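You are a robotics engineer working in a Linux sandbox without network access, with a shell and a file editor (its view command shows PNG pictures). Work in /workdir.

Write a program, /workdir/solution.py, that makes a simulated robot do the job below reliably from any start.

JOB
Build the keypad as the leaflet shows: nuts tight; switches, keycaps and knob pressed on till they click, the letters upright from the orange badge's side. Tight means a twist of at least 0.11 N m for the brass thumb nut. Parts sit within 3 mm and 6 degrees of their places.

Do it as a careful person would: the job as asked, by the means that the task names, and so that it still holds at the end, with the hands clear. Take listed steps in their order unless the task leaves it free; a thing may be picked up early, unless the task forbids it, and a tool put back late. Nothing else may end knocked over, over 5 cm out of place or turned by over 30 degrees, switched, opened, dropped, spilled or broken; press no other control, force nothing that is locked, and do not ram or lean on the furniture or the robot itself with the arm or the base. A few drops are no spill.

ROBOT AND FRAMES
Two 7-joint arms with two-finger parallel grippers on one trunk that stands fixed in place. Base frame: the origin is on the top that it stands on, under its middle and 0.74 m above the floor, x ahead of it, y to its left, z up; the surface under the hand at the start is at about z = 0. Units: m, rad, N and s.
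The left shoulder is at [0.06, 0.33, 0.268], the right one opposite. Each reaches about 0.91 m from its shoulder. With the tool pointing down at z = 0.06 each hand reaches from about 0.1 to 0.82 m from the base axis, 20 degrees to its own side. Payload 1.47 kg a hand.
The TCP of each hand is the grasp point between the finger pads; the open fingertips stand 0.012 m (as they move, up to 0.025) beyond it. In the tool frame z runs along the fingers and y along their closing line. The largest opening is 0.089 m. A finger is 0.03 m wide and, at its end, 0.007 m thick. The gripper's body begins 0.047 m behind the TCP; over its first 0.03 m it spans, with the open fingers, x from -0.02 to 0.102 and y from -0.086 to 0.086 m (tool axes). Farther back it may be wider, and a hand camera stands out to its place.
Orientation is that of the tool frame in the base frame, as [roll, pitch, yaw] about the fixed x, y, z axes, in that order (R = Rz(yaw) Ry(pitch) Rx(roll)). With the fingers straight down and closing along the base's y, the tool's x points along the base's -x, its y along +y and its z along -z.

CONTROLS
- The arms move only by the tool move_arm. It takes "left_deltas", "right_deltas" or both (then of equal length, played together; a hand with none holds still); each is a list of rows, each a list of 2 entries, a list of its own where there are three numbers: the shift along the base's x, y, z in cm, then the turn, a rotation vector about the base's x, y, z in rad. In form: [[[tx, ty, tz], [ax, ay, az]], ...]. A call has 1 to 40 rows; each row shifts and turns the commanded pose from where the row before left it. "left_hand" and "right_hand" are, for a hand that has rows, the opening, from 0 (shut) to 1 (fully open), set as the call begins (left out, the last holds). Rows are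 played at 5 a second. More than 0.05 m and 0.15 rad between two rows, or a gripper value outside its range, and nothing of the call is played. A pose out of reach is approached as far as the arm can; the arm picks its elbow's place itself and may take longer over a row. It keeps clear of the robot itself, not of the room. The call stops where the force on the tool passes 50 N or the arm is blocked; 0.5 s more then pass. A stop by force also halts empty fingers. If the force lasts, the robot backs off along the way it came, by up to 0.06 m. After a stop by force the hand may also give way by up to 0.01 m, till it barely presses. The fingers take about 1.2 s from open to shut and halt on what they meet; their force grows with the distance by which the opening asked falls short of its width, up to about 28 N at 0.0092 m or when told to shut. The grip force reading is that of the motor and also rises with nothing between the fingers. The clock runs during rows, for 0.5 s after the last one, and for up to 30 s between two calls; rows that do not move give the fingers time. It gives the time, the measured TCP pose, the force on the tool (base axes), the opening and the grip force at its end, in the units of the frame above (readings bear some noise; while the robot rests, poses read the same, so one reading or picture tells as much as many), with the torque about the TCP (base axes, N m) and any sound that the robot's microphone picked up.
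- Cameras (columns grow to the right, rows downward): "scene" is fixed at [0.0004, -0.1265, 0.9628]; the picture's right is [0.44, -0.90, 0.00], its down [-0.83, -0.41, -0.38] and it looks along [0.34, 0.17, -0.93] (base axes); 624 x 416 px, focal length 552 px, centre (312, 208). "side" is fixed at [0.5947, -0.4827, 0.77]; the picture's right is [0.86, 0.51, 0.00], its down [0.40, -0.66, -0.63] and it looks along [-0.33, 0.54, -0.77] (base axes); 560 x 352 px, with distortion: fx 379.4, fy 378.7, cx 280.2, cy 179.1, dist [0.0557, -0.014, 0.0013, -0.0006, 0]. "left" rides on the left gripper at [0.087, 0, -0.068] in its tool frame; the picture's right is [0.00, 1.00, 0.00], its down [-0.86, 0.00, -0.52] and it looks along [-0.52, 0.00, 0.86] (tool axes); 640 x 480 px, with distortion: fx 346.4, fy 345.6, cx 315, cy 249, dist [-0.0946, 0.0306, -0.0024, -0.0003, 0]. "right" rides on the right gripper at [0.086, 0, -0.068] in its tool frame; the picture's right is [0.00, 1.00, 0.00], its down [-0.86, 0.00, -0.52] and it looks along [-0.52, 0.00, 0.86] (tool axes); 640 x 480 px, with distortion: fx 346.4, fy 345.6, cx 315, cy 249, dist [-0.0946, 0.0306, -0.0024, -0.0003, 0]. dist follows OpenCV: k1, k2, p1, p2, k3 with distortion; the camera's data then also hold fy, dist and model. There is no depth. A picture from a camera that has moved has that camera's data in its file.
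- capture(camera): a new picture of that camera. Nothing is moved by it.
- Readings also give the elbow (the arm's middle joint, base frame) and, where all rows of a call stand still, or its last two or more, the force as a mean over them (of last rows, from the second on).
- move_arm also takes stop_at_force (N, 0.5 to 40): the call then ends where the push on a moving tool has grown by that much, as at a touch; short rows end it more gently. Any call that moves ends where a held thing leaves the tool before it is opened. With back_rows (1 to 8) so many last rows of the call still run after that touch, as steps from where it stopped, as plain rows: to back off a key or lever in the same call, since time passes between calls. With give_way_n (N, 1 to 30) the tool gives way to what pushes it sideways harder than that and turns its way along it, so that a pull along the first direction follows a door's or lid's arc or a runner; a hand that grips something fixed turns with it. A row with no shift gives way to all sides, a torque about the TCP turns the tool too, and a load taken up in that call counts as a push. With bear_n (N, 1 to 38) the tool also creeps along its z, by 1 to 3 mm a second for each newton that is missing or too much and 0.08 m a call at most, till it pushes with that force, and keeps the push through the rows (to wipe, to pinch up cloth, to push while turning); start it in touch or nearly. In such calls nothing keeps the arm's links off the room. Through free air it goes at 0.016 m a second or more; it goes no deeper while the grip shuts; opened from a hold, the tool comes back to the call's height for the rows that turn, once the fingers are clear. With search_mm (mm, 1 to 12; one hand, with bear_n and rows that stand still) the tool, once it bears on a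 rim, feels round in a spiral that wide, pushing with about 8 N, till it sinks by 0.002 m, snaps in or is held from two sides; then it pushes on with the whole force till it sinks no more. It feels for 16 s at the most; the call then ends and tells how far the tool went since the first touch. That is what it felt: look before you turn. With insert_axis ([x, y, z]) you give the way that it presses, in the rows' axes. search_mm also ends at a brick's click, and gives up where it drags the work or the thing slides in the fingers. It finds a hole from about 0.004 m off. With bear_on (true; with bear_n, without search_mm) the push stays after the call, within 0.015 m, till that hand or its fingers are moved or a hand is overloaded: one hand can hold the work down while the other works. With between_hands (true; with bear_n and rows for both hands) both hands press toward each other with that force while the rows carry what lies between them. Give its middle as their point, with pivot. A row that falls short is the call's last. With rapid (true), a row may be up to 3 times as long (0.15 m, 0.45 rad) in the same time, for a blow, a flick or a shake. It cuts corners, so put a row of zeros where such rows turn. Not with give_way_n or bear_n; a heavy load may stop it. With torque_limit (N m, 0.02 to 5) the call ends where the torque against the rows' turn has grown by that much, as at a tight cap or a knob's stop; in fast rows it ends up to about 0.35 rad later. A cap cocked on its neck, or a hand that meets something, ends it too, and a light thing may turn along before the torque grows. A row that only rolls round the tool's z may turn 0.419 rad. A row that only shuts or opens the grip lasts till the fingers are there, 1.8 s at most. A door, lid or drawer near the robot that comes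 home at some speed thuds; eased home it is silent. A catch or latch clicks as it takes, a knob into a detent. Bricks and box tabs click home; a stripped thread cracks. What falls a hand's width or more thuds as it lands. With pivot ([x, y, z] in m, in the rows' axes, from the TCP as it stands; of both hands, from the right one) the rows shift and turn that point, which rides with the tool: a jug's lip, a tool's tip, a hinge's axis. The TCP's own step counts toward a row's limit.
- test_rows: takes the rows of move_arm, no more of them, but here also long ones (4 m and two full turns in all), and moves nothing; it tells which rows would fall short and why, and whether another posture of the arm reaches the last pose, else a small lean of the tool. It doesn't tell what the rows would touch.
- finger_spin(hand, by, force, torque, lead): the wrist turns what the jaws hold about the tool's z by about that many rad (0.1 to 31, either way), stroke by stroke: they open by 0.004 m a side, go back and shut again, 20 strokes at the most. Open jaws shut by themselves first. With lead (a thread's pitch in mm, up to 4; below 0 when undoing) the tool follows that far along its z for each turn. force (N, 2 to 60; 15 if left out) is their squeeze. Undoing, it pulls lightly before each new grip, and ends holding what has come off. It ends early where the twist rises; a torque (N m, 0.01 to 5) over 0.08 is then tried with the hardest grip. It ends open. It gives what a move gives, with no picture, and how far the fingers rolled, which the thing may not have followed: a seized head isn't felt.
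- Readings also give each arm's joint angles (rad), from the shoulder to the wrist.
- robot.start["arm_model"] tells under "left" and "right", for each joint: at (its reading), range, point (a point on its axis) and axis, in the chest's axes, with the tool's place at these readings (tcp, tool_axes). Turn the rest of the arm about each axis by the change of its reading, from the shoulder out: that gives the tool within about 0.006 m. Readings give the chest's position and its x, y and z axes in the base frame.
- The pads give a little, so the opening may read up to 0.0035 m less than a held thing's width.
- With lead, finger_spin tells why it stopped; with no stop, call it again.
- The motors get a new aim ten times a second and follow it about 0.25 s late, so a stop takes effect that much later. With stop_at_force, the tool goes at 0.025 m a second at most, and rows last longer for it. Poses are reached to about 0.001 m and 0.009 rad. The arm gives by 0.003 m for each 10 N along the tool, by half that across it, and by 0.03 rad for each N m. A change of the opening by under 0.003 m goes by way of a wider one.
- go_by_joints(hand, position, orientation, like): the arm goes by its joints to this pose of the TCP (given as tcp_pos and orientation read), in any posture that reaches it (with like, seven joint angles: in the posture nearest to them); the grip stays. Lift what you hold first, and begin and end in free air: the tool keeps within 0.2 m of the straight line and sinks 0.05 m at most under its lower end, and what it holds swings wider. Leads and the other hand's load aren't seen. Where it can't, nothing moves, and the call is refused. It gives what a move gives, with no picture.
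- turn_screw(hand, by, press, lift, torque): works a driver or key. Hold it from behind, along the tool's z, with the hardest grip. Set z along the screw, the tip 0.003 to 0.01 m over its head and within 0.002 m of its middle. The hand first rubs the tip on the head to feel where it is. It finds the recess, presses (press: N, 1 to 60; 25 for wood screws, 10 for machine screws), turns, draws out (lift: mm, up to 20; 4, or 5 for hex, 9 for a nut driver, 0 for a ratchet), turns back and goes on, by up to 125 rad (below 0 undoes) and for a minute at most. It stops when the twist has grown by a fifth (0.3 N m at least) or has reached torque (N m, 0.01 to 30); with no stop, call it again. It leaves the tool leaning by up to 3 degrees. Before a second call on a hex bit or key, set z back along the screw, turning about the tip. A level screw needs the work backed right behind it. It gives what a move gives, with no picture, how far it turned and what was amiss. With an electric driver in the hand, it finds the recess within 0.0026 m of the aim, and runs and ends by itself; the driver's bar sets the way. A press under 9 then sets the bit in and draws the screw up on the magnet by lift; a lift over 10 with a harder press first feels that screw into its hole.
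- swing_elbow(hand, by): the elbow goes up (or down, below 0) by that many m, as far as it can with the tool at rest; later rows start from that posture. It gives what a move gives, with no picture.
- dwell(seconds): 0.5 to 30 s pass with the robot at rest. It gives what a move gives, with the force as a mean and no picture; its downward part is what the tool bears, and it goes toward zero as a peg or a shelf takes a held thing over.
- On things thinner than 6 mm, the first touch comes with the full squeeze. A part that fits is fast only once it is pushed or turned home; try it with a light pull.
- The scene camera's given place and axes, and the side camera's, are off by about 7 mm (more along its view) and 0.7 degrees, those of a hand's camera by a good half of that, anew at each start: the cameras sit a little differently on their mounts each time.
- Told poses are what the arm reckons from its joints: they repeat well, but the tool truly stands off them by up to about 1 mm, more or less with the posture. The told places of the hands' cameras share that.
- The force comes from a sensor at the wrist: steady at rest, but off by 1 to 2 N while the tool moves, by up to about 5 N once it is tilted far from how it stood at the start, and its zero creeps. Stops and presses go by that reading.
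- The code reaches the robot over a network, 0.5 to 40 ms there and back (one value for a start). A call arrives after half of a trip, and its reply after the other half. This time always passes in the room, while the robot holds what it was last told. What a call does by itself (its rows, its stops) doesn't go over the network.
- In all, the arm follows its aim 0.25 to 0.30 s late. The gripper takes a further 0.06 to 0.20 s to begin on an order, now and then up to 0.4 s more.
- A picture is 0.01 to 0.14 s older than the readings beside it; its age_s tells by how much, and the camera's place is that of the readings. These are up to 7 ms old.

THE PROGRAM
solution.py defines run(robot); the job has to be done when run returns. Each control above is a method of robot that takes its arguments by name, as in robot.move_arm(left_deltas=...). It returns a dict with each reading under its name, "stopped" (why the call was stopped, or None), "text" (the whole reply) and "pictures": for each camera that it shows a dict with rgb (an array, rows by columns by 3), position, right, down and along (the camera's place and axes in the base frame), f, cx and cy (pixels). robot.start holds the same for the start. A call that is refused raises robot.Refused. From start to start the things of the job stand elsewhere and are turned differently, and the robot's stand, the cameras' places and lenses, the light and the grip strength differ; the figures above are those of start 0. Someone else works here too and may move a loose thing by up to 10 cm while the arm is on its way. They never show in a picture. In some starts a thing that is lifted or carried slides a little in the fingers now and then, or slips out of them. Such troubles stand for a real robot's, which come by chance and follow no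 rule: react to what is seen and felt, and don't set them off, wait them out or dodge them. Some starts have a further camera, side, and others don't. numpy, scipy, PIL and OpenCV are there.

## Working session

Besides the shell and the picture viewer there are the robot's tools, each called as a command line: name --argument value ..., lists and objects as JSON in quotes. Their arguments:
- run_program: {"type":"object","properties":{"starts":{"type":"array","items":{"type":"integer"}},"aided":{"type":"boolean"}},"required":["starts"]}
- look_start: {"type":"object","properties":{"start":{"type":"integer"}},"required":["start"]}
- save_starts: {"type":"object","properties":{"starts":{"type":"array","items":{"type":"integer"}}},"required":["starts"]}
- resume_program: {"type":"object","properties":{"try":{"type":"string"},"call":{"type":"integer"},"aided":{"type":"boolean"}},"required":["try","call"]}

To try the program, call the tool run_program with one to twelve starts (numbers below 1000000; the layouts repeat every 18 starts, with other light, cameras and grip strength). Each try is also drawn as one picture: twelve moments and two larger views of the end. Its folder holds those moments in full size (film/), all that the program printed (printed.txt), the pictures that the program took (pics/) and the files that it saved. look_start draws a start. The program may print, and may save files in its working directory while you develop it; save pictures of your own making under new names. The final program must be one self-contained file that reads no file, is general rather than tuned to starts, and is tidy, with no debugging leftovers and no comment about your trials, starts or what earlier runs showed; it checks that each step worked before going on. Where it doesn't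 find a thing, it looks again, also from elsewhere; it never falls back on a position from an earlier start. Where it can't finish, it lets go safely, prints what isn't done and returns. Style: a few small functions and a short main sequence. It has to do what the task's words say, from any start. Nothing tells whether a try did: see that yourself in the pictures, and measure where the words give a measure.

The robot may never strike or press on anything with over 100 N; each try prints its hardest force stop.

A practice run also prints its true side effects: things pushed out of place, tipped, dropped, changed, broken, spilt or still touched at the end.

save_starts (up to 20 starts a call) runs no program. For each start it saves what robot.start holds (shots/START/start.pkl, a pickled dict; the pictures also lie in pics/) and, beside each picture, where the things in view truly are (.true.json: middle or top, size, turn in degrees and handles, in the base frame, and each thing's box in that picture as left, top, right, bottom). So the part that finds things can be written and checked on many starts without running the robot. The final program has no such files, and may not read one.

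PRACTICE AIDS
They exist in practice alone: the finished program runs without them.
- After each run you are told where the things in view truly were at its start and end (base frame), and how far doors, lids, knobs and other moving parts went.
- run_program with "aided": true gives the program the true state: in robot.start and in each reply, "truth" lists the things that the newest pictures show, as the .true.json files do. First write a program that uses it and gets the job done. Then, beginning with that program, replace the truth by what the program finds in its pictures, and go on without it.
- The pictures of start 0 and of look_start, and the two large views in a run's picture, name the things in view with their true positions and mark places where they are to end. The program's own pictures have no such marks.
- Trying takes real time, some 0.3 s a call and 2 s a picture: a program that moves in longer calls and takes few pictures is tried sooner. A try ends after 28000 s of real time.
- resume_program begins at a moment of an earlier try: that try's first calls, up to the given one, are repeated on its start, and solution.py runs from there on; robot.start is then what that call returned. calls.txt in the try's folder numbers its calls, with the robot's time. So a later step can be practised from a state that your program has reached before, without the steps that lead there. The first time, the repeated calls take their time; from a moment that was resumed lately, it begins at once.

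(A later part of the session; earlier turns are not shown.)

run_program --starts '[95,103,100,102,96,97,101,93,92,99]' --aided true

```text
start 95: the program ran to its end; ended at 1768 s after 1059 calls; force stops 0; side effects: none; picture: runs/029_start95/film.png
truly, at the start (base frame, m): keypad base middle [0.1, -0.155, 0.018], turned 113.0 degrees; foam strip middle [0.363, -0.03, 0.019], turned -90.0 degrees; keypad circuit board middle [0.291, -0.338, 0.018], turned 3.0 degrees; switch plate middle [0.285, 0.138, 0.02], turned 0.0 degrees; brass thumb nut middle [0.088, -0.024, 0.006], turned 95.0 degrees; brass thumb nut middle [0.262, -0.015, 0.014], turned -74.0 degrees; key switch middle [0.142, 0.052, 0.012], turned 137.0 degrees; key switch middle [0.282, 0.19, 0.008], turned 69.0 degrees; key switch middle [0.302, -0.194, 0.016], turned -106.0 degrees; key switch middle [0.102, 0.058, 0.008], turned 39.0 degrees; key switch middle [0.266, -0.052, 0.016], turned -59.0 degrees; red keycap middle [0.149, -0.451, 0.006], turned 23.0 degrees; green keycap middle [0.243, -0.09, 0.014], turned 43.0 degrees; yellow keycap middle [0.281, -0.371, 0.014], turned -19.0 degrees; blue keycap middle [0.221, 0.001, 0.014], turned 159.0 degrees; white keycap middle [0.269, -0.141, 0.014], turned -149.0 degrees
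truly, at the end (base frame, m): keypad base middle [0.301, -0.01, 0.022], turned 90.0 degrees; foam strip middle [0.301, -0.01, 0.021], turned 90.0 degrees; keypad circuit board middle [0.301, -0.01, 0.033], turned 90.0 degrees; switch plate middle [0.301, -0.01, 0.027], turned 90.0 degrees; brass thumb nut middle [0.088, -0.024, 0.006], turned 95.0 degrees; brass thumb nut middle [0.2, 0.06, 0.014], turned -86.0 degrees; key switch middle [0.301, -0.026, 0.033], turned 90.0 degrees; key switch middle [0.302, 0.016, 0.033], turned 90.0 degrees; key switch middle [0.301, -0.047, 0.033], turned -90.0 degrees; key switch middle [0.301, -0.005, 0.033], turned 90.0 degrees; key switch middle [0.301, -0.068, 0.033], turned -90.0 degrees; red keycap middle [0.301, -0.068, 0.043], turned 90.0 degrees; green keycap middle [0.301, -0.047, 0.043], turned 90.0 degrees; yellow keycap middle [0.301, -0.026, 0.043], turned 90.0 degrees; blue keycap middle [0.301, -0.005, 0.043], turned 89.0 degrees; white keycap middle [0.302, 0.016, 0.043], turned 90.0 degrees

start 103: the program ran to its end; ended at 1139 s after 686 calls; force stops 0; side effects: none; picture: runs/029_start103/film.png
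truly, at the start (base frame, m): keypad base middle [0.143, 0.033, 0.014], turned -86.0 degrees; foam strip middle [0.413, 0.07, 0.019], turned -90.0 degrees; keypad circuit board middle [0.412, -0.267, 0.02], turned -89.0 degrees; switch plate middle [0.335, 0.238, 0.02], turned 0.0 degrees; brass thumb nut middle [0.293, 0.102, 0.014], turned -138.0 degrees; brass thumb nut middle [0.277, 0.334, 0.006], turned 134.0 degrees; key switch middle [0.222, -0.026, 0.016], turned -127.0 degrees; key switch middle [0.35, -0.117, 0.016], turned 129.0 degrees; key switch middle [0.224, 0.026, 0.016], turned -101.0 degrees; key switch middle [0.3, 0.191, 0.016], turned 17.0 degrees; key switch middle [0.138, -0.106, 0.008], turned 104.0 degrees; red keycap middle [0.363, 0.041, 0.014], turned 63.0 degrees; green keycap middle [0.363, 0.122, 0.014], turned 128.0 degrees; yellow keycap middle [0.483, -0.239, 0.006], turned 77.0 degrees; blue keycap middle [0.25, -0.309, 0.006], turned -28.0 degrees; white keycap middle [0.341, -0.046, 0.014], turned 75.0 degrees
truly, at the end (base frame, m): keypad base middle [0.28, -0.039, 0.022], turned -90.0 degrees; foam strip middle [0.28, -0.04, 0.021], turned -90.0 degrees; keypad circuit board middle [0.28, -0.04, 0.033], turned -90.0 degrees; switch plate middle [0.28, -0.04, 0.027], turned -90.0 degrees; brass thumb nut middle [0.293, 0.102, 0.014], turned -138.0 degrees; brass thumb nut middle [0.277, 0.334, 0.006], turned 134.0 degrees; key switch middle [0.28, -0.066, 0.033], turned -90.0 degrees; key switch middle [0.28, -0.003, 0.033], turned 180.0 degrees; key switch middle [0.281, 0.018, 0.033], turned -90.0 degrees; key switch middle [0.28, -0.045, 0.033], turned 180.0 degrees; key switch middle [0.28, -0.024, 0.033], turned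 90.0 degrees; red keycap middle [0.281, 0.018, 0.043], turned -91.0 degrees; green keycap middle [0.28, -0.003, 0.043], turned -90.0 degrees; yellow keycap middle [0.28, -0.024, 0.043], turned -91.0 degrees; blue keycap middle [0.28, -0.045, 0.043], turned -90.0 degrees; white keycap middle [0.28, -0.066, 0.043], turned -90.0 degrees

start 100: the program ran to its end; ended at 1354 s after 686 calls; force stops 0; side effects: none; picture: runs/029_start100/film.png
truly, at the start (base frame, m): keypad base middle [0.271, -0.024, 0.021], turned 12.0 degrees; foam strip middle [0.413, -0.03, 0.019], turned -90.0 degrees; keypad circuit board middle [0.234, -0.373, 0.018], turned -145.0 degrees; switch plate middle [0.335, 0.138, 0.02], turned 0.0 degrees; brass thumb nut middle [0.176, 0.161, 0.006], turned -74.0 degrees; brass thumb nut middle [0.067, 0.081, 0.006], turned -78.0 degrees; key switch middle [0.36, 0.191, 0.009], turned 63.0 degrees; key switch middle [0.213, -0.218, 0.016], turned 174.0 degrees; key switch middle [0.409, 0.275, 0.008], turned 40.0 degrees; key switch middle [0.178, 0.086, 0.007], turned 172.0 degrees; key switch middle [0.09, -0.021, 0.008], turned -172.0 degrees; red keycap middle [0.217, -0.437, 0.006], turned 111.0 degrees; green keycap middle [0.463, -0.437, 0.006], turned 38.0 degrees; yellow keycap middle [0.336, -0.151, 0.014], turned -120.0 degrees; blue keycap middle [0.365, -0.277, 0.014], turned -175.0 degrees; white keycap middle [0.14, -0.01, 0.006], turned -158.0 degrees
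truly, at the end (base frame, m): keypad base middle [0.301, -0.009, 0.022], turned 59.0 degrees; foam strip middle [0.301, -0.009, 0.021], turned 59.0 degrees; keypad circuit board middle [0.301, -0.009, 0.033], turned 59.0 degrees; switch plate middle [0.301, -0.009, 0.027], turned 59.0 degrees; brass thumb nut middle [0.339, 0.069, 0.035], turned -45.0 degrees; brass thumb nut middle [0.25, -0.08, 0.035], turned -28.0 degrees; key switch middle [0.304, -0.004, 0.033], turned -31.0 degrees; key switch middle [0.271, -0.058, 0.033], turned 149.0 degrees; key switch middle [0.314, 0.014, 0.033], turned -121.0 degrees; key switch middle [0.282, -0.04, 0.033], turned 59.0 degrees; key switch middle [0.293, -0.022, 0.033], turned 149.0 degrees; red keycap middle [0.271, -0.058, 0.043], turned 59.0 degrees; green keycap middle [0.282, -0.04, 0.043], turned 58.0 degrees; yellow keycap middle [0.293, -0.022, 0.043], turned 58.0 degrees; blue keycap middle [0.304, -0.004, 0.043], turned 59.0 degrees; white keycap middle [0.314, 0.014, 0.043], turned 58.0 degrees

start 102: the program ran to its end; ended at 823 s after 440 calls; force stops 0; side effects: none; picture: runs/029_start102/film.png
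truly, at the start (base frame, m): keypad base middle [0.265, 0.0, 0.022], turned -90.0 degrees; foam strip middle [0.363, 0.07, 0.019], turned -90.0 degrees; keypad circuit board middle [0.317, -0.299, 0.015], turned -166.0 degrees; switch plate middle [0.285, 0.238, 0.02], turned 0.0 degrees; brass thumb nut middle [0.072, 0.009, 0.006], turned 180.0 degrees; brass thumb nut middle [0.387, -0.083, 0.014], turned -103.0 degrees; key switch middle [0.113, -0.029, 0.008], turned 142.0 degrees; key switch middle [0.203, 0.011, 0.016], turned -61.0 degrees; key switch middle [0.099, 0.214, 0.008], turned 0.0 degrees; key switch middle [0.126, -0.162, 0.007], turned -81.0 degrees; key switch middle [0.311, -0.193, 0.016], turned 37.0 degrees; red keycap middle [0.212, -0.191, 0.014], turned -7.0 degrees; green keycap middle [0.118, 0.054, 0.006], turned -70.0 degrees; yellow keycap middle [0.292, -0.136, 0.014], turned 128.0 degrees; blue keycap middle [0.071, -0.257, 0.006], turned -113.0 degrees; white keycap middle [0.119, 0.102, 0.006], turned -98.0 degrees
truly, at the end (base frame, m): keypad base middle [0.265, 0.0, 0.022], turned -90.0 degrees; foam strip middle [0.363, 0.07, 0.019], turned -90.0 degrees; keypad circuit board middle [0.317, -0.299, 0.015], turned -166.0 degrees; switch plate middle [0.285, 0.238, 0.02], turned 0.0 degrees; brass thumb nut middle [0.072, 0.009, 0.006], turned 180.0 degrees; brass thumb nut middle [0.387, -0.083, 0.014], turned -103.0 degrees; key switch middle [0.113, -0.029, 0.008], turned 142.0 degrees; key switch middle [0.203, 0.011, 0.016], turned -61.0 degrees; key switch middle [0.099, 0.214, 0.008], turned 0.0 degrees; key switch middle [0.126, -0.162, 0.007], turned -81.0 degrees; key switch middle [0.311, -0.193, 0.016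], turned 37.0 degrees; red keycap middle [0.212, -0.191, 0.014], turned -7.0 degrees; green keycap middle [0.118, 0.054, 0.006], turned -70.0 degrees; yellow keycap middle [0.292, -0.136, 0.014], turned 128.0 degrees; blue keycap middle [0.071, -0.257, 0.006], turned -113.0 degrees; white keycap middle [0.119, 0.102, 0.006], turned -98.0 degrees

start 96: the program ran to its end; ended at 1700 s after 853 calls; force stops 0; side effects: none; picture: runs/029_start96/film.png
truly, at the start (base frame, m): keypad base middle [0.315, -0.05, 0.022], turned -90.0 degrees; foam strip middle [0.413, 0.02, 0.019], turned -90.0 degrees; keypad circuit board middle [0.281, -0.336, 0.017], turned -40.0 degrees; switch plate middle [0.335, 0.188, 0.02], turned 0.0 degrees; brass thumb nut middle [0.195, 0.242, 0.006], turned -123.0 degrees; brass thumb nut middle [0.172, -0.054, 0.006], turned -144.0 degrees; key switch middle [0.271, 0.074, 0.016], turned 144.0 degrees; key switch middle [0.138, 0.03, 0.008], turned -9.0 degrees; key switch middle [0.077, 0.093, 0.008], turned -139.0 degrees; key switch middle [0.213, -0.191, 0.016], turned 98.0 degrees; key switch middle [0.189, -0.103, 0.008], turned 19.0 degrees; red keycap middle [0.291, -0.216, 0.014], turned -25.0 degrees; green keycap middle [0.366, -0.119, 0.014], turned -173.0 degrees; yellow keycap middle [0.376, -0.166, 0.014], turned -104.0 degrees; blue keycap middle [0.123, -0.034, 0.006], turned -104.0 degrees; white keycap middle [0.232, -0.112, 0.014], turned -171.0 degrees
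truly, at the end (base frame, m): keypad base middle [0.316, -0.05, 0.022], turned -90.0 degrees; foam strip middle [0.316, -0.05, 0.021], turned -90.0 degrees; keypad circuit board middle [0.316, -0.05, 0.033], turned -90.0 degrees; switch plate middle [0.316, -0.05, 0.027], turned -90.0 degrees; brass thumb nut middle [0.322, -0.137, 0.035], turned -58.0 degrees; brass thumb nut middle [0.323, 0.037, 0.035], turned -136.0 degrees; key switch middle [0.317, 0.008, 0.033], turned 90.0 degrees; key switch middle [0.316, -0.076, 0.033], turned 89.0 degrees; key switch middle [0.316, -0.055, 0.033], turned 180.0 degrees; key switch middle [0.316, -0.034, 0.033], turned -90.0 degrees; key switch middle [0.317, -0.013, 0.033], turned 90.0 degrees; red keycap middle [0.317, 0.008, 0.043], turned -90.0 degrees; green keycap middle [0.317, -0.013, 0.043], turned -91.0 degrees; yellow keycap middle [0.316, -0.034, 0.043], turned -91.0 degrees; blue keycap middle [0.316, -0.055, 0.043], turned -90.0 degrees; white keycap middle [0.316, -0.076, 0.043], turned -90.0 degrees

start 97: the program ran to its end; ended at 1235 s after 722 calls; force stops 0; side effects: none; picture: runs/029_start97/film.png
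truly, at the start (base frame, m): keypad base middle [0.33, -0.057, 0.022], turned -104.0 degrees; foam strip middle [0.413, 0.02, 0.019], turned -90.0 degrees; keypad circuit board middle [0.413, -0.2, 0.027], turned -90.0 degrees; switch plate middle [0.335, 0.188, 0.02], turned 0.0 degrees; brass thumb nut middle [0.137, -0.076, 0.006], turned 63.0 degrees; brass thumb nut middle [0.154, 0.138, 0.006], turned -125.0 degrees; key switch middle [0.167, -0.003, 0.008], turned -83.0 degrees; key switch middle [0.312, 0.083, 0.016], turned 24.0 degrees; key switch middle [0.179, 0.164, 0.007], turned -82.0 degrees; key switch middle [0.32, 0.306, 0.008], turned 84.0 degrees; key switch middle [0.127, -0.03, 0.008], turned 35.0 degrees; red keycap middle [0.269, -0.314, 0.014], turned -164.0 degrees; green keycap middle [0.237, -0.136, 0.014], turned 16.0 degrees; yellow keycap middle [0.202, -0.232, 0.014], turned -10.0 degrees; blue keycap middle [0.319, -0.351, 0.006], turned -102.0 degrees; white keycap middle [0.34, -0.254, 0.014], turned 130.0 degrees
truly, at the end (base frame, m): keypad base middle [0.331, -0.056, 0.022], turned -104.0 degrees; foam strip middle [0.331, -0.057, 0.022], turned -104.0 degrees; keypad circuit board middle [0.33, -0.056, 0.033], turned -104.0 degrees; switch plate middle [0.269, -0.005, 0.011], turned -89.0 degrees; brass thumb nut middle [0.137, -0.076, 0.006], turned 63.0 degrees; brass thumb nut middle [0.154, 0.138, 0.006], turned -125.0 degrees; key switch middle [0.269, 0.032, 0.016], turned -89.0 degrees; key switch middle [0.269, 0.053, 0.016], turned 0.0 degrees; key switch middle [0.269, -0.01, 0.016], turned 91.0 degrees; key switch middle [0.32, 0.306, 0.008], turned 84.0 degrees; key switch middle [0.269, 0.011, 0.016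], turned 91.0 degrees; red keycap middle [0.27, -0.314, 0.014], turned -164.0 degrees; green keycap middle [0.237, -0.136, 0.014], turned 16.0 degrees; yellow keycap middle [0.202, -0.232, 0.014], turned -10.0 degrees; blue keycap middle [0.319, -0.351, 0.006], turned -102.0 degrees; white keycap middle [0.341, -0.254, 0.014], turned 130.0 degrees

start 101: the program ran to its end; ended at 429 s after 263 calls; force stops 0; side effects: none; picture: runs/029_start101/film.png
truly, at the start (base frame, m): keypad base middle [0.296, -0.101, 0.022], turned 88.0 degrees; foam strip middle [0.413, 0.02, 0.019], turned -90.0 degrees; keypad circuit board middle [0.38, -0.248, 0.023], turned -92.0 degrees; switch plate middle [0.335, 0.188, 0.02], turned 0.0 degrees; brass thumb nut middle [0.363, -0.081, 0.014], turned -14.0 degrees; brass thumb nut middle [0.101, -0.021, 0.006], turned 79.0 degrees; key switch middle [0.231, -0.16, 0.016], turned 37.0 degrees; key switch middle [0.223, 0.0, 0.016], turned 92.0 degrees; key switch middle [0.179, 0.045, 0.007], turned -1.0 degrees; key switch middle [0.212, -0.255, 0.016], turned 162.0 degrees; key switch middle [0.154, -0.011, 0.008], turned 124.0 degrees; red keycap middle [0.34, -0.344, 0.006], turned -126.0 degrees; green keycap middle [0.166, -0.132, 0.006], turned 19.0 degrees; yellow keycap middle [0.233, -0.292, 0.014], turned 137.0 degrees; blue keycap middle [0.29, -0.32, 0.014], turned 137.0 degrees; white keycap middle [0.125, -0.142, 0.006], turned -28.0 degrees
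truly, at the end (base frame, m): keypad base middle [0.296, -0.101, 0.022], turned 88.0 degrees; foam strip middle [0.296, -0.101, 0.022], turned 88.0 degrees; keypad circuit board middle [0.296, -0.101, 0.033], turned 88.0 degrees; switch plate middle [0.301, 0.108, 0.015], turned 90.0 degrees; brass thumb nut middle [0.37, 0.009, 0.014], turned -29.0 degrees; brass thumb nut middle [0.101, -0.021, 0.006], turned 79.0 degrees; key switch middle [0.303, 0.051, 0.022], turned 0.0 degrees; key switch middle [0.223, 0.0, 0.016], turned 92.0 degrees; key switch middle [0.179, 0.045, 0.007], turned -1.0 degrees; key switch middle [0.212, -0.255, 0.016], turned 162.0 degrees; key switch middle [0.154, -0.011, 0.008], turned 124.0 degrees; red keycap middle [0.34, -0.344, 0.006], turned -126.0 degrees; green keycap middle [0.166, -0.132, 0.006], turned 19.0 degrees; yellow keycap middle [0.233, -0.292, 0.014], turned 137.0 degrees; blue keycap middle [0.29, -0.32, 0.014], turned 137.0 degrees; white keycap middle [0.125, -0.142, 0.006], turned -28.0 degrees

start 93: the program ran to its end; ended at 981 s after 544 calls; force stops 0; side effects: none; picture: runs/029_start93/film.png
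truly, at the start (base frame, m): keypad base middle [0.295, -0.101, 0.022], turned 81.0 degrees; foam strip middle [0.413, -0.03, 0.019], turned -90.0 degrees; keypad circuit board middle [0.413, -0.25, 0.027], turned -90.0 degrees; switch plate middle [0.335, 0.138, 0.02], turned 0.0 degrees; brass thumb nut middle [0.118, -0.03, 0.006], turned 66.0 degrees; brass thumb nut middle [0.078, -0.022, 0.006], turned 117.0 degrees; key switch middle [0.139, 0.013, 0.008], turned -91.0 degrees; key switch middle [0.271, 0.074, 0.016], turned 33.0 degrees; key switch middle [0.474, 0.195, 0.008], turned -41.0 degrees; key switch middle [0.217, -0.306, 0.016], turned -161.0 degrees; key switch middle [0.21, 0.051, 0.016], turned -117.0 degrees; red keycap middle [0.368, -0.107, 0.014], turned -165.0 degrees; green keycap middle [0.208, -0.261, 0.014], turned 119.0 degrees; yellow keycap middle [0.215, -0.116, 0.014], turned 142.0 degrees; blue keycap middle [0.213, -0.183, 0.014], turned -7.0 degrees; white keycap middle [0.143, -0.201, 0.006], turned -12.0 degrees
truly, at the end (base frame, m): keypad base middle [0.295, -0.101, 0.022], turned 81.0 degrees; foam strip middle [0.296, -0.101, 0.022], turned 81.0 degrees; keypad circuit board middle [0.198, -0.15, 0.023], turned 178.0 degrees; switch plate middle [0.262, 0.046, 0.021], turned -177.0 degrees; brass thumb nut middle [0.118, -0.03, 0.006], turned 66.0 degrees; brass thumb nut middle [0.078, -0.022, 0.006], turned 117.0 degrees; key switch middle [0.139, 0.013, 0.008], turned -91.0 degrees; key switch middle [0.271, 0.074, 0.016], turned 33.0 degrees; key switch middle [0.474, 0.195, 0.008], turned -41.0 degrees; key switch middle [0.32, 0.048, 0.022], turned -177.0 degrees; key switch middle [0.21, 0.051, 0.016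], turned -116.0 degrees; red keycap middle [0.368, -0.107, 0.014], turned -165.0 degrees; green keycap middle [0.208, -0.261, 0.014], turned 119.0 degrees; yellow keycap middle [0.215, -0.115, 0.014], turned 144.0 degrees; blue keycap middle [0.213, -0.184, 0.014], turned -4.0 degrees; white keycap middle [0.143, -0.201, 0.006], turned -12.0 degrees

start 92: the program ran to its end; ended at 1629 s after 786 calls; force stops 0; side effects: none; picture: runs/029_start92/film.png
truly, at the start (base frame, m): keypad base middle [0.315, 0.05, 0.022], turned -90.0 degrees; foam strip middle [0.413, 0.12, 0.019], turned -90.0 degrees; keypad circuit board middle [0.347, -0.11, 0.018], turned 3.0 degrees; switch plate middle [0.335, 0.288, 0.02], turned 0.0 degrees; brass thumb nut middle [0.193, -0.087, 0.008], turned -83.0 degrees; brass thumb nut middle [0.166, 0.045, 0.006], turned -21.0 degrees; key switch middle [0.205, 0.358, 0.008], turned -32.0 degrees; key switch middle [0.451, 0.372, 0.008], turned 69.0 degrees; key switch middle [0.256, -0.197, 0.016], turned -149.0 degrees; key switch middle [0.166, -0.243, 0.008], turned 25.0 degrees; key switch middle [0.169, 0.22, 0.008], turned -117.0 degrees; red keycap middle [0.15, -0.102, 0.006], turned -124.0 degrees; green keycap middle [0.271, -0.158, 0.014], turned 122.0 degrees; yellow keycap middle [0.185, -0.009, 0.006], turned 106.0 degrees; blue keycap middle [0.122, 0.195, 0.006], turned 47.0 degrees; white keycap middle [0.206, 0.058, 0.014], turned 58.0 degrees
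truly, at the end (base frame, m): keypad base middle [0.313, 0.049, 0.022], turned -90.0 degrees; foam strip middle [0.313, 0.049, 0.021], turned -90.0 degrees; keypad circuit board middle [0.313, 0.048, 0.033], turned -90.0 degrees; switch plate middle [0.314, 0.048, 0.027], turned -90.0 degrees; brass thumb nut middle [0.321, -0.038, 0.035], turned -68.0 degrees; brass thumb nut middle [0.32, 0.136, 0.035], turned -21.0 degrees; key switch middle [0.314, 0.064, 0.033], turned 0.0 degrees; key switch middle [0.314, 0.022, 0.033], turned 0.0 degrees; key switch middle [0.314, 0.085, 0.033], turned -180.0 degrees; key switch middle [0.314, 0.043, 0.033], turned 0.0 degrees; key switch middle [0.314, 0.106, 0.033], turned 180.0 degrees; red keycap middle [0.314, 0.106, 0.043], turned -90.0 degrees; green keycap middle [0.314, 0.085, 0.043], turned -89.0 degrees; yellow keycap middle [0.314, 0.064, 0.043], turned -90.0 degrees; blue keycap middle [0.314, 0.043, 0.043], turned -89.0 degrees; white keycap middle [0.314, 0.022, 0.043], turned -90.0 degrees

start 99: the program ran to its end; ended at 1060 s after 626 calls; force stops 0; side effects: none; picture: runs/029_start99/film.png
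truly, at the start (base frame, m): keypad base middle [0.341, 0.135, 0.022], turned -97.0 degrees; foam strip middle [0.413, 0.12, 0.019], turned -90.0 degrees; keypad circuit board middle [0.413, -0.1, 0.027], turned -90.0 degrees; switch plate middle [0.335, 0.288, 0.02], turned 0.0 degrees; brass thumb nut middle [0.201, 0.094, 0.014], turned 172.0 degrees; brass thumb nut middle [0.234, -0.061, 0.014], turned -126.0 degrees; key switch middle [0.281, 0.355, 0.007], turned -36.0 degrees; key switch middle [0.278, 0.224, 0.016], turned -133.0 degrees; key switch middle [0.331, -0.205, 0.016], turned 107.0 degrees; key switch middle [0.088, 0.096, 0.008], turned 79.0 degrees; key switch middle [0.248, -0.186, 0.016], turned -88.0 degrees; red keycap middle [0.21, -0.104, 0.014], turned 54.0 degrees; green keycap middle [0.157, 0.245, 0.006], turned -11.0 degrees; yellow keycap middle [0.499, -0.217, 0.006], turned -80.0 degrees; blue keycap middle [0.346, -0.113, 0.014], turned 170.0 degrees; white keycap middle [0.312, -0.258, 0.006], turned 67.0 degrees
truly, at the end (base frame, m): keypad base middle [0.342, 0.136, 0.022], turned -97.0 degrees; foam strip middle [0.342, 0.137, 0.021], turned -97.0 degrees; keypad circuit board middle [0.342, 0.137, 0.033], turned -97.0 degrees; switch plate middle [0.341, 0.137, 0.027], turned -97.0 degrees; brass thumb nut middle [0.201, 0.095, 0.014], turned 172.0 degrees; brass thumb nut middle [0.234, -0.06, 0.014], turned -126.0 degrees; key switch middle [0.346, 0.173, 0.033], turned 173.0 degrees; key switch middle [0.349, 0.194, 0.033], turned -97.0 degrees; key switch middle [0.338, 0.111, 0.033], turned 173.0 degrees; key switch middle [0.343, 0.152, 0.033], turned 83.0 degrees; key switch middle [0.341, 0.132, 0.033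], turned -8.0 degrees; red keycap middle [0.349, 0.194, 0.043], turned -97.0 degrees; green keycap middle [0.346, 0.173, 0.043], turned -97.0 degrees; yellow keycap middle [0.343, 0.152, 0.043], turned -98.0 degrees; blue keycap middle [0.341, 0.132, 0.043], turned -97.0 degrees; white keycap middle [0.338, 0.111, 0.043], turned -97.0 degrees
```

```bash
cd /workdir && ls dev runs | tail -80 && wc -l dev/p*.py && cat dev/mk.sh dev/s.sh dev/o.sh dev/f.sh
```

```text
runs:
002_start0
003_start0
003_start16
004_start0
004_start17
005_start0
006_start0
006_start4
007_start4
008_start4
009_start4
010_start4
011_start4
012_start4
013_start4
014_start4
015_start4
016_start4
017_start12
018_start19
018_start20
018_start21
018_start23
018_start25
018_start26
018_start28
018_start29
018_start30
018_start33
018_start34
018_start35
019_start4
020_start36
020_start37
020_start38
020_start39
020_start41
020_start42
020_start43
020_start44
020_start46
020_start47
021_start12
022_start4
023_start4
024_start4
025_start55
025_start56
025_start57
025_start59
025_start62
025_start64
025_start66
025_start68
025_start70
025_start71
027_start59
027_start66
027_start70
028_start73
028_start76
028_start77
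028_start81
028_start84
028_start85
028_start86
028_start87
028_start88
028_start89
029_start100
029_start101
029_start102
029_start103
029_start92
029_start93
029_start95
029_start96
029_start97
029_start99
  281 dev/p1_geometry.py
  194 dev/p2_view.py
   60 dev/p3_room.py
  200 dev/p4_find.py
  287 dev/p5_arm.py
  123 dev/p6_grasp.py
  353 dev/p7_job.py
   14 dev/pv.py
 1512 total
#!/bin/bash
cd /workdir; cat dev/p[0-9]_*.py > solution.py; for f in "$@"; do cat dev/$f.py >> solution.py; done; python3 -m py_compile solution.py; wc -l solution.py
#!/bin/bash
# one-screen summary of a batch
for d in /workdir/runs/$1*; do echo "## $(basename $d) $(grep -c '^== STEP' $d/out.txt) steps; $(grep -E '^END' $d/out.txt)"; grep -E '^(== STEP|Trying|Stopped|The keypad|Traceback|[A-Za-z]*Error| SHIFT| DROP)' $d/out.txt | awk '/^== STEP/{s=$3; next} /^ SHIFT/{print s": shift "$2; next} /^ DROP/{print s": DROP "$2; next} {sub(/Trying again: /,""); print s": "$0}' | uniq -c | sed 's/^ *1 //; s/^ *\([0-9]*\) /\1x /' | cut -c1-${2:-90} | head -${3:-14} | tr '\n' '|'; echo; done
#!/bin/bash
cat $(ls -d /workdir/runs/$1 | head -1)/out.txt | sed 's/ q \[[^]]*\]//; s/; the commanded pose.*\(tool got\|measured one\)//; s/stopped in row [0-9]* ([a-z ]*): the force on the tool changed by[a-z ]*/TOUCH /' | cut -c1-${2:-400}
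#!/bin/bash
sed 's/ t [0-9]*\/[0-9]*\/[0-9]*//; s/by=25 force=15 orque=0.15 lead=0.8//; s/the twist at the wrist rose to the torque asked for/TWIST/; s/fingers rolled: //; s/strokes: //; s/ Tz -*0.0[0-4]* / /; s/F\[ *-*0\.[0-9]* *-*0\.[0-9]* *-*0\.[0-9]* *\]//; s/  */ /g; s/true tilt/tt/' | cut -c1-${1:-170}
```

```bash
cd /workdir && cat dev/p7_job.py
```

```text
# ------------------------------------------------------------------ fastening; 'gap' is the part's height over its seat

def lay_on(hand, gap):
    """Lowers a strip over the studs. Tells whether it went down."""
    hand.advance(gap() - release_height(hand.hold, hand.width), force=4, step=2 * MM)
    return gap() < release_height(hand.hold, hand.width) + 3.5 * MM


def tighten(hand):
    """Turns the nut on with the hardest grip. Tells whether it stands up to the twist."""
    hand.line(hand.aim @ about(Z, min(2.1 + hand.sign * hand.read('joint angles')[6], 0)))  # back from the wrist's limit
    zero, twists = hand.read('ft_torque')[2], [0]
    hand.grip(0)
    while len(twists) < 7 and max(twists) < 0.16:
        hand.line(hand.aim @ about(Z, 0.1))
        twists.append(hand.read('ft_torque')[2] - zero)
    return max(twists) > 0.125


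def screw_on(hand, gap):
    """Spins a nut down its stud and tightens it. Tells whether it is tight."""
    hand.advance(gap() + 1 * MM, force=4)
    if gap() > 8 * MM:
        return False
    for _ in range(6):
        hand.call(hand.robot.finger_spin, hand=hand.side, by=25, force=15, torque=0.15, lead=0.8)
        if 'twist' in hand.stopped and tighten(hand) and gap() < 3 * MM:
            return True
    hand.release()
    raise Trouble('the nut did not come tight')


def press_on(hand, gap):
    """Presses a switch, a keycap or the knob on. Tells whether it clicked."""
    hand.clicked = False
    hand.advance(gap() + 4 * MM, force=7)
    if not hand.clicked:
        hand.line(*[hand.aim] * 3, bear_n=12, search_mm=3)
    hand.advance(8 * MM, force=15, step=0.5 * MM)
    return hand.clicked


# ------------------------------------------------------------------ the job

# The leaflet's steps: the part, its place on the base, and the height of its underside over the base's.
STEPS = ([('foam', (0, 0), 11.7), ('circuit', (0, 0), 14.7), ('plate', (0, 0), 16.3)] + [('nut', at, 21.3) for at in STUDS]
         + [('switch', at, 16.9) for at in KEYS] + [(cap, at, 29.3) for cap, at in zip(CAPS, KEYS)] + [('knob', SHAFT, 25.3)])

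# Where the left hand stands to look over the table (x, y, yaw); the right hand mirrors it.
LOOKOUTS = [(0.3, 0.09, 0), (0.3, 0.3, 20 * DEG), (0.28, 0.36, np.pi), (0.23, 0.1, np.pi)]

# How far a fit may stray from what is known: of a thing that lies still, of one that may slide in the fingers,
# and of a strip that is laid on the studs.
LYING = [2 * MM, 2 * MM, 0.15 * MM, 0.003, 0.003, 0.05]
HELD = [0.15 * MM, 1 * MM, 2 * MM, 0.01, 0.02, 0.02]
LAID = [0.5 * MM, 0.5 * MM, 2 * MM, 0.02, 0.03, 0.03]


def apart(shape, A, B):
    """How far two poses of a part are apart along its length, as a vector for each end."""
    ends = shape.middle + np.outer([-1, 1], X) * (shape.half[0] - shape.half[1])
    return apply(A, ends) - apply(B, ends)


class Bench:
    """The two hands at work, and what they know of the room."""

    def __init__(self, robot):
        self.room, self.random = Room(), np.random.default_rng(0)
        self.hands = left, right = [Hand(robot, side, self.room) for side in ('left', 'right')]
        left.other, right.other = right, left
        self.checked, self.setbacks = False, 0

    def noise(self, count):
        """Random costs that grow with the setbacks, so that what went wrong is tried in another way."""
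        return self.random.random(count) * 0.3 * min(self.setbacks, 5)

    def survey(self):
        """Looks over the whole table, each time from slightly other places after a setback."""
        views = []
        for hand in sorted(self.hands, key=lambda hand: hand.parked):
            for x, y, yaw in LOOKOUTS:
                shift = (self.noise(2) - self.noise(2)) * 0.04
                turn = np.array([0, -1, 1, -2, 2]) * 15 * DEG
                hand.go(hand_pose([x + shift[0], (y + shift[1]) * hand.sign, 0.27], yaw * hand.sign + turn), np.abs(turn) + self.noise(5))
                if hand.mount is MOUNT:
                    hand.calibrate()
                views.append(hand.look())
        map_table(views, self.room)
        self.room.surveyed, self.checked = True, False

    def look_at(self, point, distance, shun):
        """A close picture of the point, if possible from another side than the eyes to be shunned."""
        yaw, lean, ray, extra = grid(turns(12), np.array([0, -20, 20, 35]) * DEG, np.array([28, 42]) * DEG, [0, 0.015, 0.04, 0.1]).T
        sight = np.c_[-np.sin(ray), 0 * ray, np.cos(ray)] * (distance + extra)[:, None]
        poses = hand_pose(point, yaw, lean) @ pose(-sight - MOUNT[:3, 3])
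        eyes = apply(poses, MOUNT[:3, 3])
        rays = unit(eyes - point)
        costs = 12 * extra + np.abs(lean) + 3 * np.abs(np.arccos(rays[:, 2]) - 28 * DEG) + 9 * self.room.hidden(eyes, point)
        costs += self.noise(len(poses)) + sum(4 * np.maximum(0.8 - norm(rays - unit(eye - point), axis=1), 0) for eye in shun)
        options = [(cost, i, hand) for hand in self.hands for cost, i in hand.choices(poses, costs + 0.4 * hand.parked)]
        for _, i, hand in sorted(options, key=lambda option: option[0]):
            if hand.travel(poses[i]):
                return hand.look()
        raise Trouble('no hand finds a way to look there')

    def inspect(self, part):
        """Finds exactly how the part and its small neighbours lie, from two close pictures."""
        views = []
        for _ in range(2):
            views.append(self.look_at(part.centre, 0.2 if part.kind in LONG else 0.13, [view.eye for view in views]))
        near = [other for other in self.room.all(*SMALL) if other is not part and norm(other.centre - part.centre) < 50 * MM]
        for thing in [part, *near]:
            for view in views:
                view.explain(self.room.but(thing))
            T, share = locate(views, thing, [other for other in self.room.all(*LONG) if other is not thing])
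            thing.sure = share > 0.5
            if thing.sure:
                thing.pose = T
            elif thing is part:
                self.room.mistakes.append(Thing(part.kind, part.pose))
                self.room.surveyed = False
                raise Trouble(f'the {part.kind} is not where it was seen')

    def follow(self, hand, part):
        """Looks whether the part still lies as it did, and gives the slight motion that corrects its pose."""
        blockers = [other for other in self.room.all(*LONG) if other is not part]
        slack = np.r_[np.abs(part.pose[:3, :3].T) @ LYING[:3], LYING[3:]]
        T, share = fit_edges([hand.look()], part.shape, part.pose, slack, blockers)
        if share < 0.35 or norm(apart(part.shape, T, part.pose), axis=1).max() > 3 * MM:
            raise Trouble(f'the {part.kind} no longer lies as it did')
        motion, part.pose = T @ inv(part.pose), T
        return motion

    def grasp(self, part, grasps):
        """Shuts a hand on the part with the best of the grasps. Gives that hand, or None if none can be done."""
        tools, holds, widths, openings, costs = grasps
        hidden = sum(self.room.hidden(apply(T, MOUNT[:3, 3]), part.centre) for T in (tools, hover(tools)))
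        shared, options = self.noise(len(tools)) + 3 * hidden, []
        for hand, own in zip(self.hands, costs):
            options += [(cost, i, hand) for cost, i in hand.options(tools, widths, openings, own + shared + 0.4 * hand.parked, part)]
        for _, i, hand in sorted(options, key=lambda option: option[0]):
            if hand.travel(hover(tools[i])):
                self.close_on(hand, part, tools[i], holds[i], widths[i], openings[i])
                return hand
        return None

    def close_on(self, hand, part, T, hold, width, opening):
        """Takes hold of the part from the hover pose, watching it all the way."""
        T = self.follow(hand, part) @ T
        hand.shunned.append(hover(T))
        hand.line(backed(T), step=6 * MM, opening=opening)
        hand.advance(20 * MM, force=4, step=4 * MM)
        if norm(hand.tool[:3, 3] - T[:3, 3]) > 2.5 * MM:
            raise Trouble(f'the fingers do not get down to the {part.kind}')
        T = self.follow(hand, part) @ T
        hand.hold = along(X, apply(inv(hand.tool), T[:3, 3])[0]) @ along(Z, apply(inv(hand.tool), T[:3, 3])[2]) @ hold
        squeeze = (3 if part.kind == 'foam' else 12) * MM
        hand.grip(width - squeeze)
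        if not -4 * MM < hand.width - width < 2 * MM:
            hand.grip(opening)
            raise Trouble(f'the fingers did not get hold of the {part.kind}')
        hand.load, hand.empty_width = part, (hand.width + width - squeeze) / 2
        hand.shunned.pop()
        self.room.things.remove(part)

    def set_down(self, hand, *sites):
        """Sets the load down where there is room. If it touches down too soon, the table needs another look."""
        tools, costs = resting_places(hand, sites)
        T = tools[hand.approach(tools, costs + self.noise(len(tools)))]
        hand.line(backed(T))
        hand.advance(22 * MM, force=3, step=2 * MM)
        self.room.surveyed &= hand.tool[2, 3] < T[2, 3] + 7 * MM
        hand.release()

    def seize(self, part):
        """Takes hold of the part in any way. Gives the hand, or None."""
        return self.grasp(part, shifting_grasps(self.hands, part, False)) or self.grasp(part, shifting_grasps(self.hands, part, True))

    def shift(self, part, *sites):
        """Moves the part to a free spot, more upright; or else a neighbour that keeps the fingers from it."""
        hand = self.seize(part)
        gaps = {other: part.shape.hull.distance(apply(inv(part.pose), [other.centre]), 1)[0]
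                for other in self.room.all(*KIT) if other is not part and other.kind != 'base'}
        for other in sorted(gaps, key=lambda other: gaps[other] + 0.02 * self.noise(1)[0]):
            if not hand and gaps[other] < 45 * MM:
                self.inspect(other)
                hand = self.seize(other)
        if not hand:
            raise Trouble(f'the {part.kind} cannot be taken hold of')
        hand.withdraw()
        self.set_down(hand, *sites)

    def workable(self):
        """Whether the base lies firm and well out on the table, and a hand can turn all round over each stud."""
        base, hold, loose = self.room.keypad.pose, upright_holds('nut')[0][0], self.room.all(*STRIPS, *SMALL)
        feet = apply(base, grid([-70, 70], [-20, 20], [0]) * MM)
        if (np.abs(feet[:, 2] - self.room.ground(feet)) > 3.5 * MM).any() or feet[:, 0].min() < 0.18:
            return False
        height = 45 if 'switch' in self.room.fitted else 30
        rounds = [base @ pose(np.r_[at, height] * MM) @ spins('nut') @ inv(hold) for at in STUDS]
        return all(any(np.isfinite(hand.crowding(tools, 19 * MM, 26 * MM, gone=loose)).sum() > 10
                       for hand in self.hands if hand.reach(tools[0]) > SPINNING) for tools in rounds)

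    def move_base(self):
        """Takes one step toward a better place for the base: clears a part from there, or else moves the base."""
        site = building_site(self.room)
        for part in self.room.litter(site)[:1]:
            self.inspect(part)
            return self.shift(part, site)
        return self.shift(self.room.keypad)

    def get_ready(self):
        """Empties the hands, and makes sure of where things are and that the base lies well."""
        for hand in self.hands:
            if not hand.parked and hand.margins(hand.read('joint angles')[None]).min() < 0:
                hand.withdraw()
            if hand.load:
                self.set_down(hand)
            if hand.width < OPEN - 5 * MM:
                hand.grip(OPEN)
        if not self.room.surveyed or not self.room.all('base'):
            self.survey()
        if not self.checked:
            keypad = self.room.keypad
            if not (keypad.sure and any(part.kind in STRIPS for part in self.room.litter(keypad))):  # hidden by a strip
                self.inspect(keypad)
            self.checked = self.workable()
            if not self.checked:
                self.move_base()
        return self.checked

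    def sight_keypad(self, views):
        """Corrects the keypad's pose, which may have crept a little, from pictures that show a stretch of it."""
        keypad = self.room.keypad
        fits = [(*fit_edges(views, keypad.shape, keypad.pose @ along(X, shift), LYING, radii=(9, 6, 4, 3, 2, 2)), shift)
                for shift in np.array([0, -4, 4]) * MM]
        T, share, _ = max(fits, key=lambda fit: fit[1] - 5 * abs(fit[2]))
        if share < 0.4 or norm(apart(keypad.shape, T, keypad.pose), axis=1).max() > 6 * MM:
            raise Trouble('the base no longer lies as it did')
        keypad.pose = T

    def bring(self, hand, seat):
        """Carries the load to just over its seat, by sight of both."""
        part, keypad = hand.load, self.room.keypad
        seats = along(Z, release_height(hand.hold, hand.width)) @ seat @ spins(part.kind)
        seat = seats[hand.approach(keypad.pose @ seats @ inv(hand.hold), self.noise(len(seats)))]
        views, above = [], hand.aim
        for aside in (-50 * MM, 50 * MM) if part.kind in STRIPS else (0,):
            if aside:
                hand.line(along(keypad.pose[:3, 1], aside) @ above)
            view = hand.look()
            held, share = fit_edges([view], part.shape, hand.tool @ hand.hold, HELD, radii=(9, 6, 4, 3, 2, 2))
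            view.fingers.append(Thing(part.kind, held))
            views.append(view)
        slip = inv(hand.tool @ hand.hold) @ held
        if share > 0.35:
            hand.hold = hand.hold @ slip
        if share <= 0.35 or norm(slip[:3, 3]) > 3 * MM or tilt(slip) > 4 * DEG:
            raise Trouble(f'the {part.kind} has slipped in the fingers')
        self.sight_keypad(views)
        hand.line(hover(keypad.pose @ seat @ inv(hand.hold)))
        hand.settle(keypad.pose @ seat @ along(Z, (18 if part.kind in STRIPS else 10) * MM) @ inv(hand.hold), part.shape.half[0])

    def fasten(self, hand, seat):
        """Brings the load to its seat, makes it fast there and lets go."""
        part, keypad = hand.load, self.room.keypad

        def place():
            return (inv(keypad.pose @ seat) @ hand.tool @ hand.hold)[:3, 3]
        method = lay_on if part.kind in STRIPS else screw_on if part.kind == 'nut' else press_on
        for attempt in range(3):
            if attempt or part.kind in STRIPS or norm(place()[:2]) > (5 if part.kind == 'nut' else 2) * MM:
                hand.withdraw()
                self.bring(hand, seat)
            if method(hand, lambda: place()[2]):
                hand.release()
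                if method is press_on and not hand.clicked:
                    raise Trouble(f'the {part.kind} came loose again')
                return
        raise Trouble(f'the {part.kind} does not go into its place')

    def seated(self, strip, seat):
        return norm(apart(strip.shape, strip.pose, self.room.keypad.pose @ seat), axis=1).max() < 2.5 * MM

    def confirm(self, hand, strip, seat):
        """Looks whether the strip lies in its place."""
        keypad = self.room.keypad
        hand.grip(OPEN)
        strip.pose, share = fit_edges([hand.look()], strip.shape, keypad.pose @ seat, LAID, [keypad])
        if share < 0.4 or not self.seated(strip, seat):
            raise Trouble(f'the {strip.kind} does not seem to sit in its place')

    def work_on(self, kind, seat):
        """Fits a part of this kind, or first moves what has to be moved for that. Tells whether it is fitted."""
        keypad, parts = self.room.keypad, self.room.all(kind)
        if not parts:
            self.room.surveyed = False
            raise Trouble(f'no {kind} is to be seen')
        litter = [part for part in self.room.litter(keypad) if part.kind != kind]
        part = min(litter or parts, key=lambda part: norm(part.centre - apply(keypad.pose, seat[:3, 3])) + 0.1 * self.noise(1)[0])
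        self.inspect(part)
        if litter or not (kind in STRIPS and self.seated(part, seat)):
            fit = not litter and (kind in STRIPS or tilt(part.pose) < 8 * DEG)
            hand = fit and self.grasp(part, seating_grasps(self.hands, part, keypad.pose @ seat))
            if not hand:
                self.shift(part)
                return False
            self.fasten(hand, seat)
            if kind in STRIPS:
                self.confirm(hand, part, seat)
        keypad.shape = keypad.shape.joined(part.shape, seat)
        self.room.things.remove(part)
        self.room.fitted.append(kind)
        self.checked = kind != 'nut'
        return True

    def install(self, kind, seat):
        """Keeps at one step of the leaflet till it is done."""
        self.setbacks = 0
        for _ in range(20):
            try:
                if self.get_ready() and self.work_on(kind, seat):
                    return
            except Trouble as trouble:
                print(f'Trying again: {trouble}.')
                self.setbacks, self.checked = self.setbacks + 1, False
        raise Trouble(f'the {kind} could not be fitted')

    def stand_clear(self):
        """Lets go of anything still held, on what lies under it, and parks the hands."""
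        for hand in sorted(self.hands, key=lambda hand: hand.parked):
            if hand.load:
                hand.line(along(Z, -hand.aim[2, 3]) @ hand.aim, step=5 * MM, stop_at_force=3)
                hand.release()
            try:
                hand.park()
            except Trouble:
                hand.parked = True


def run(robot):
    bench = Bench(robot)
    bench.stand_clear()
    try:
        for kind, at, height in STEPS:
            bench.install(kind, pose(np.r_[at, height] * MM))
        print('The keypad is built.')
    except Trouble as trouble:
        print(f'Stopped: {trouble}. Not done:', ', '.join(step[0] for step in STEPS[len(bench.room.fitted):]))
    bench.stand_clear()
```

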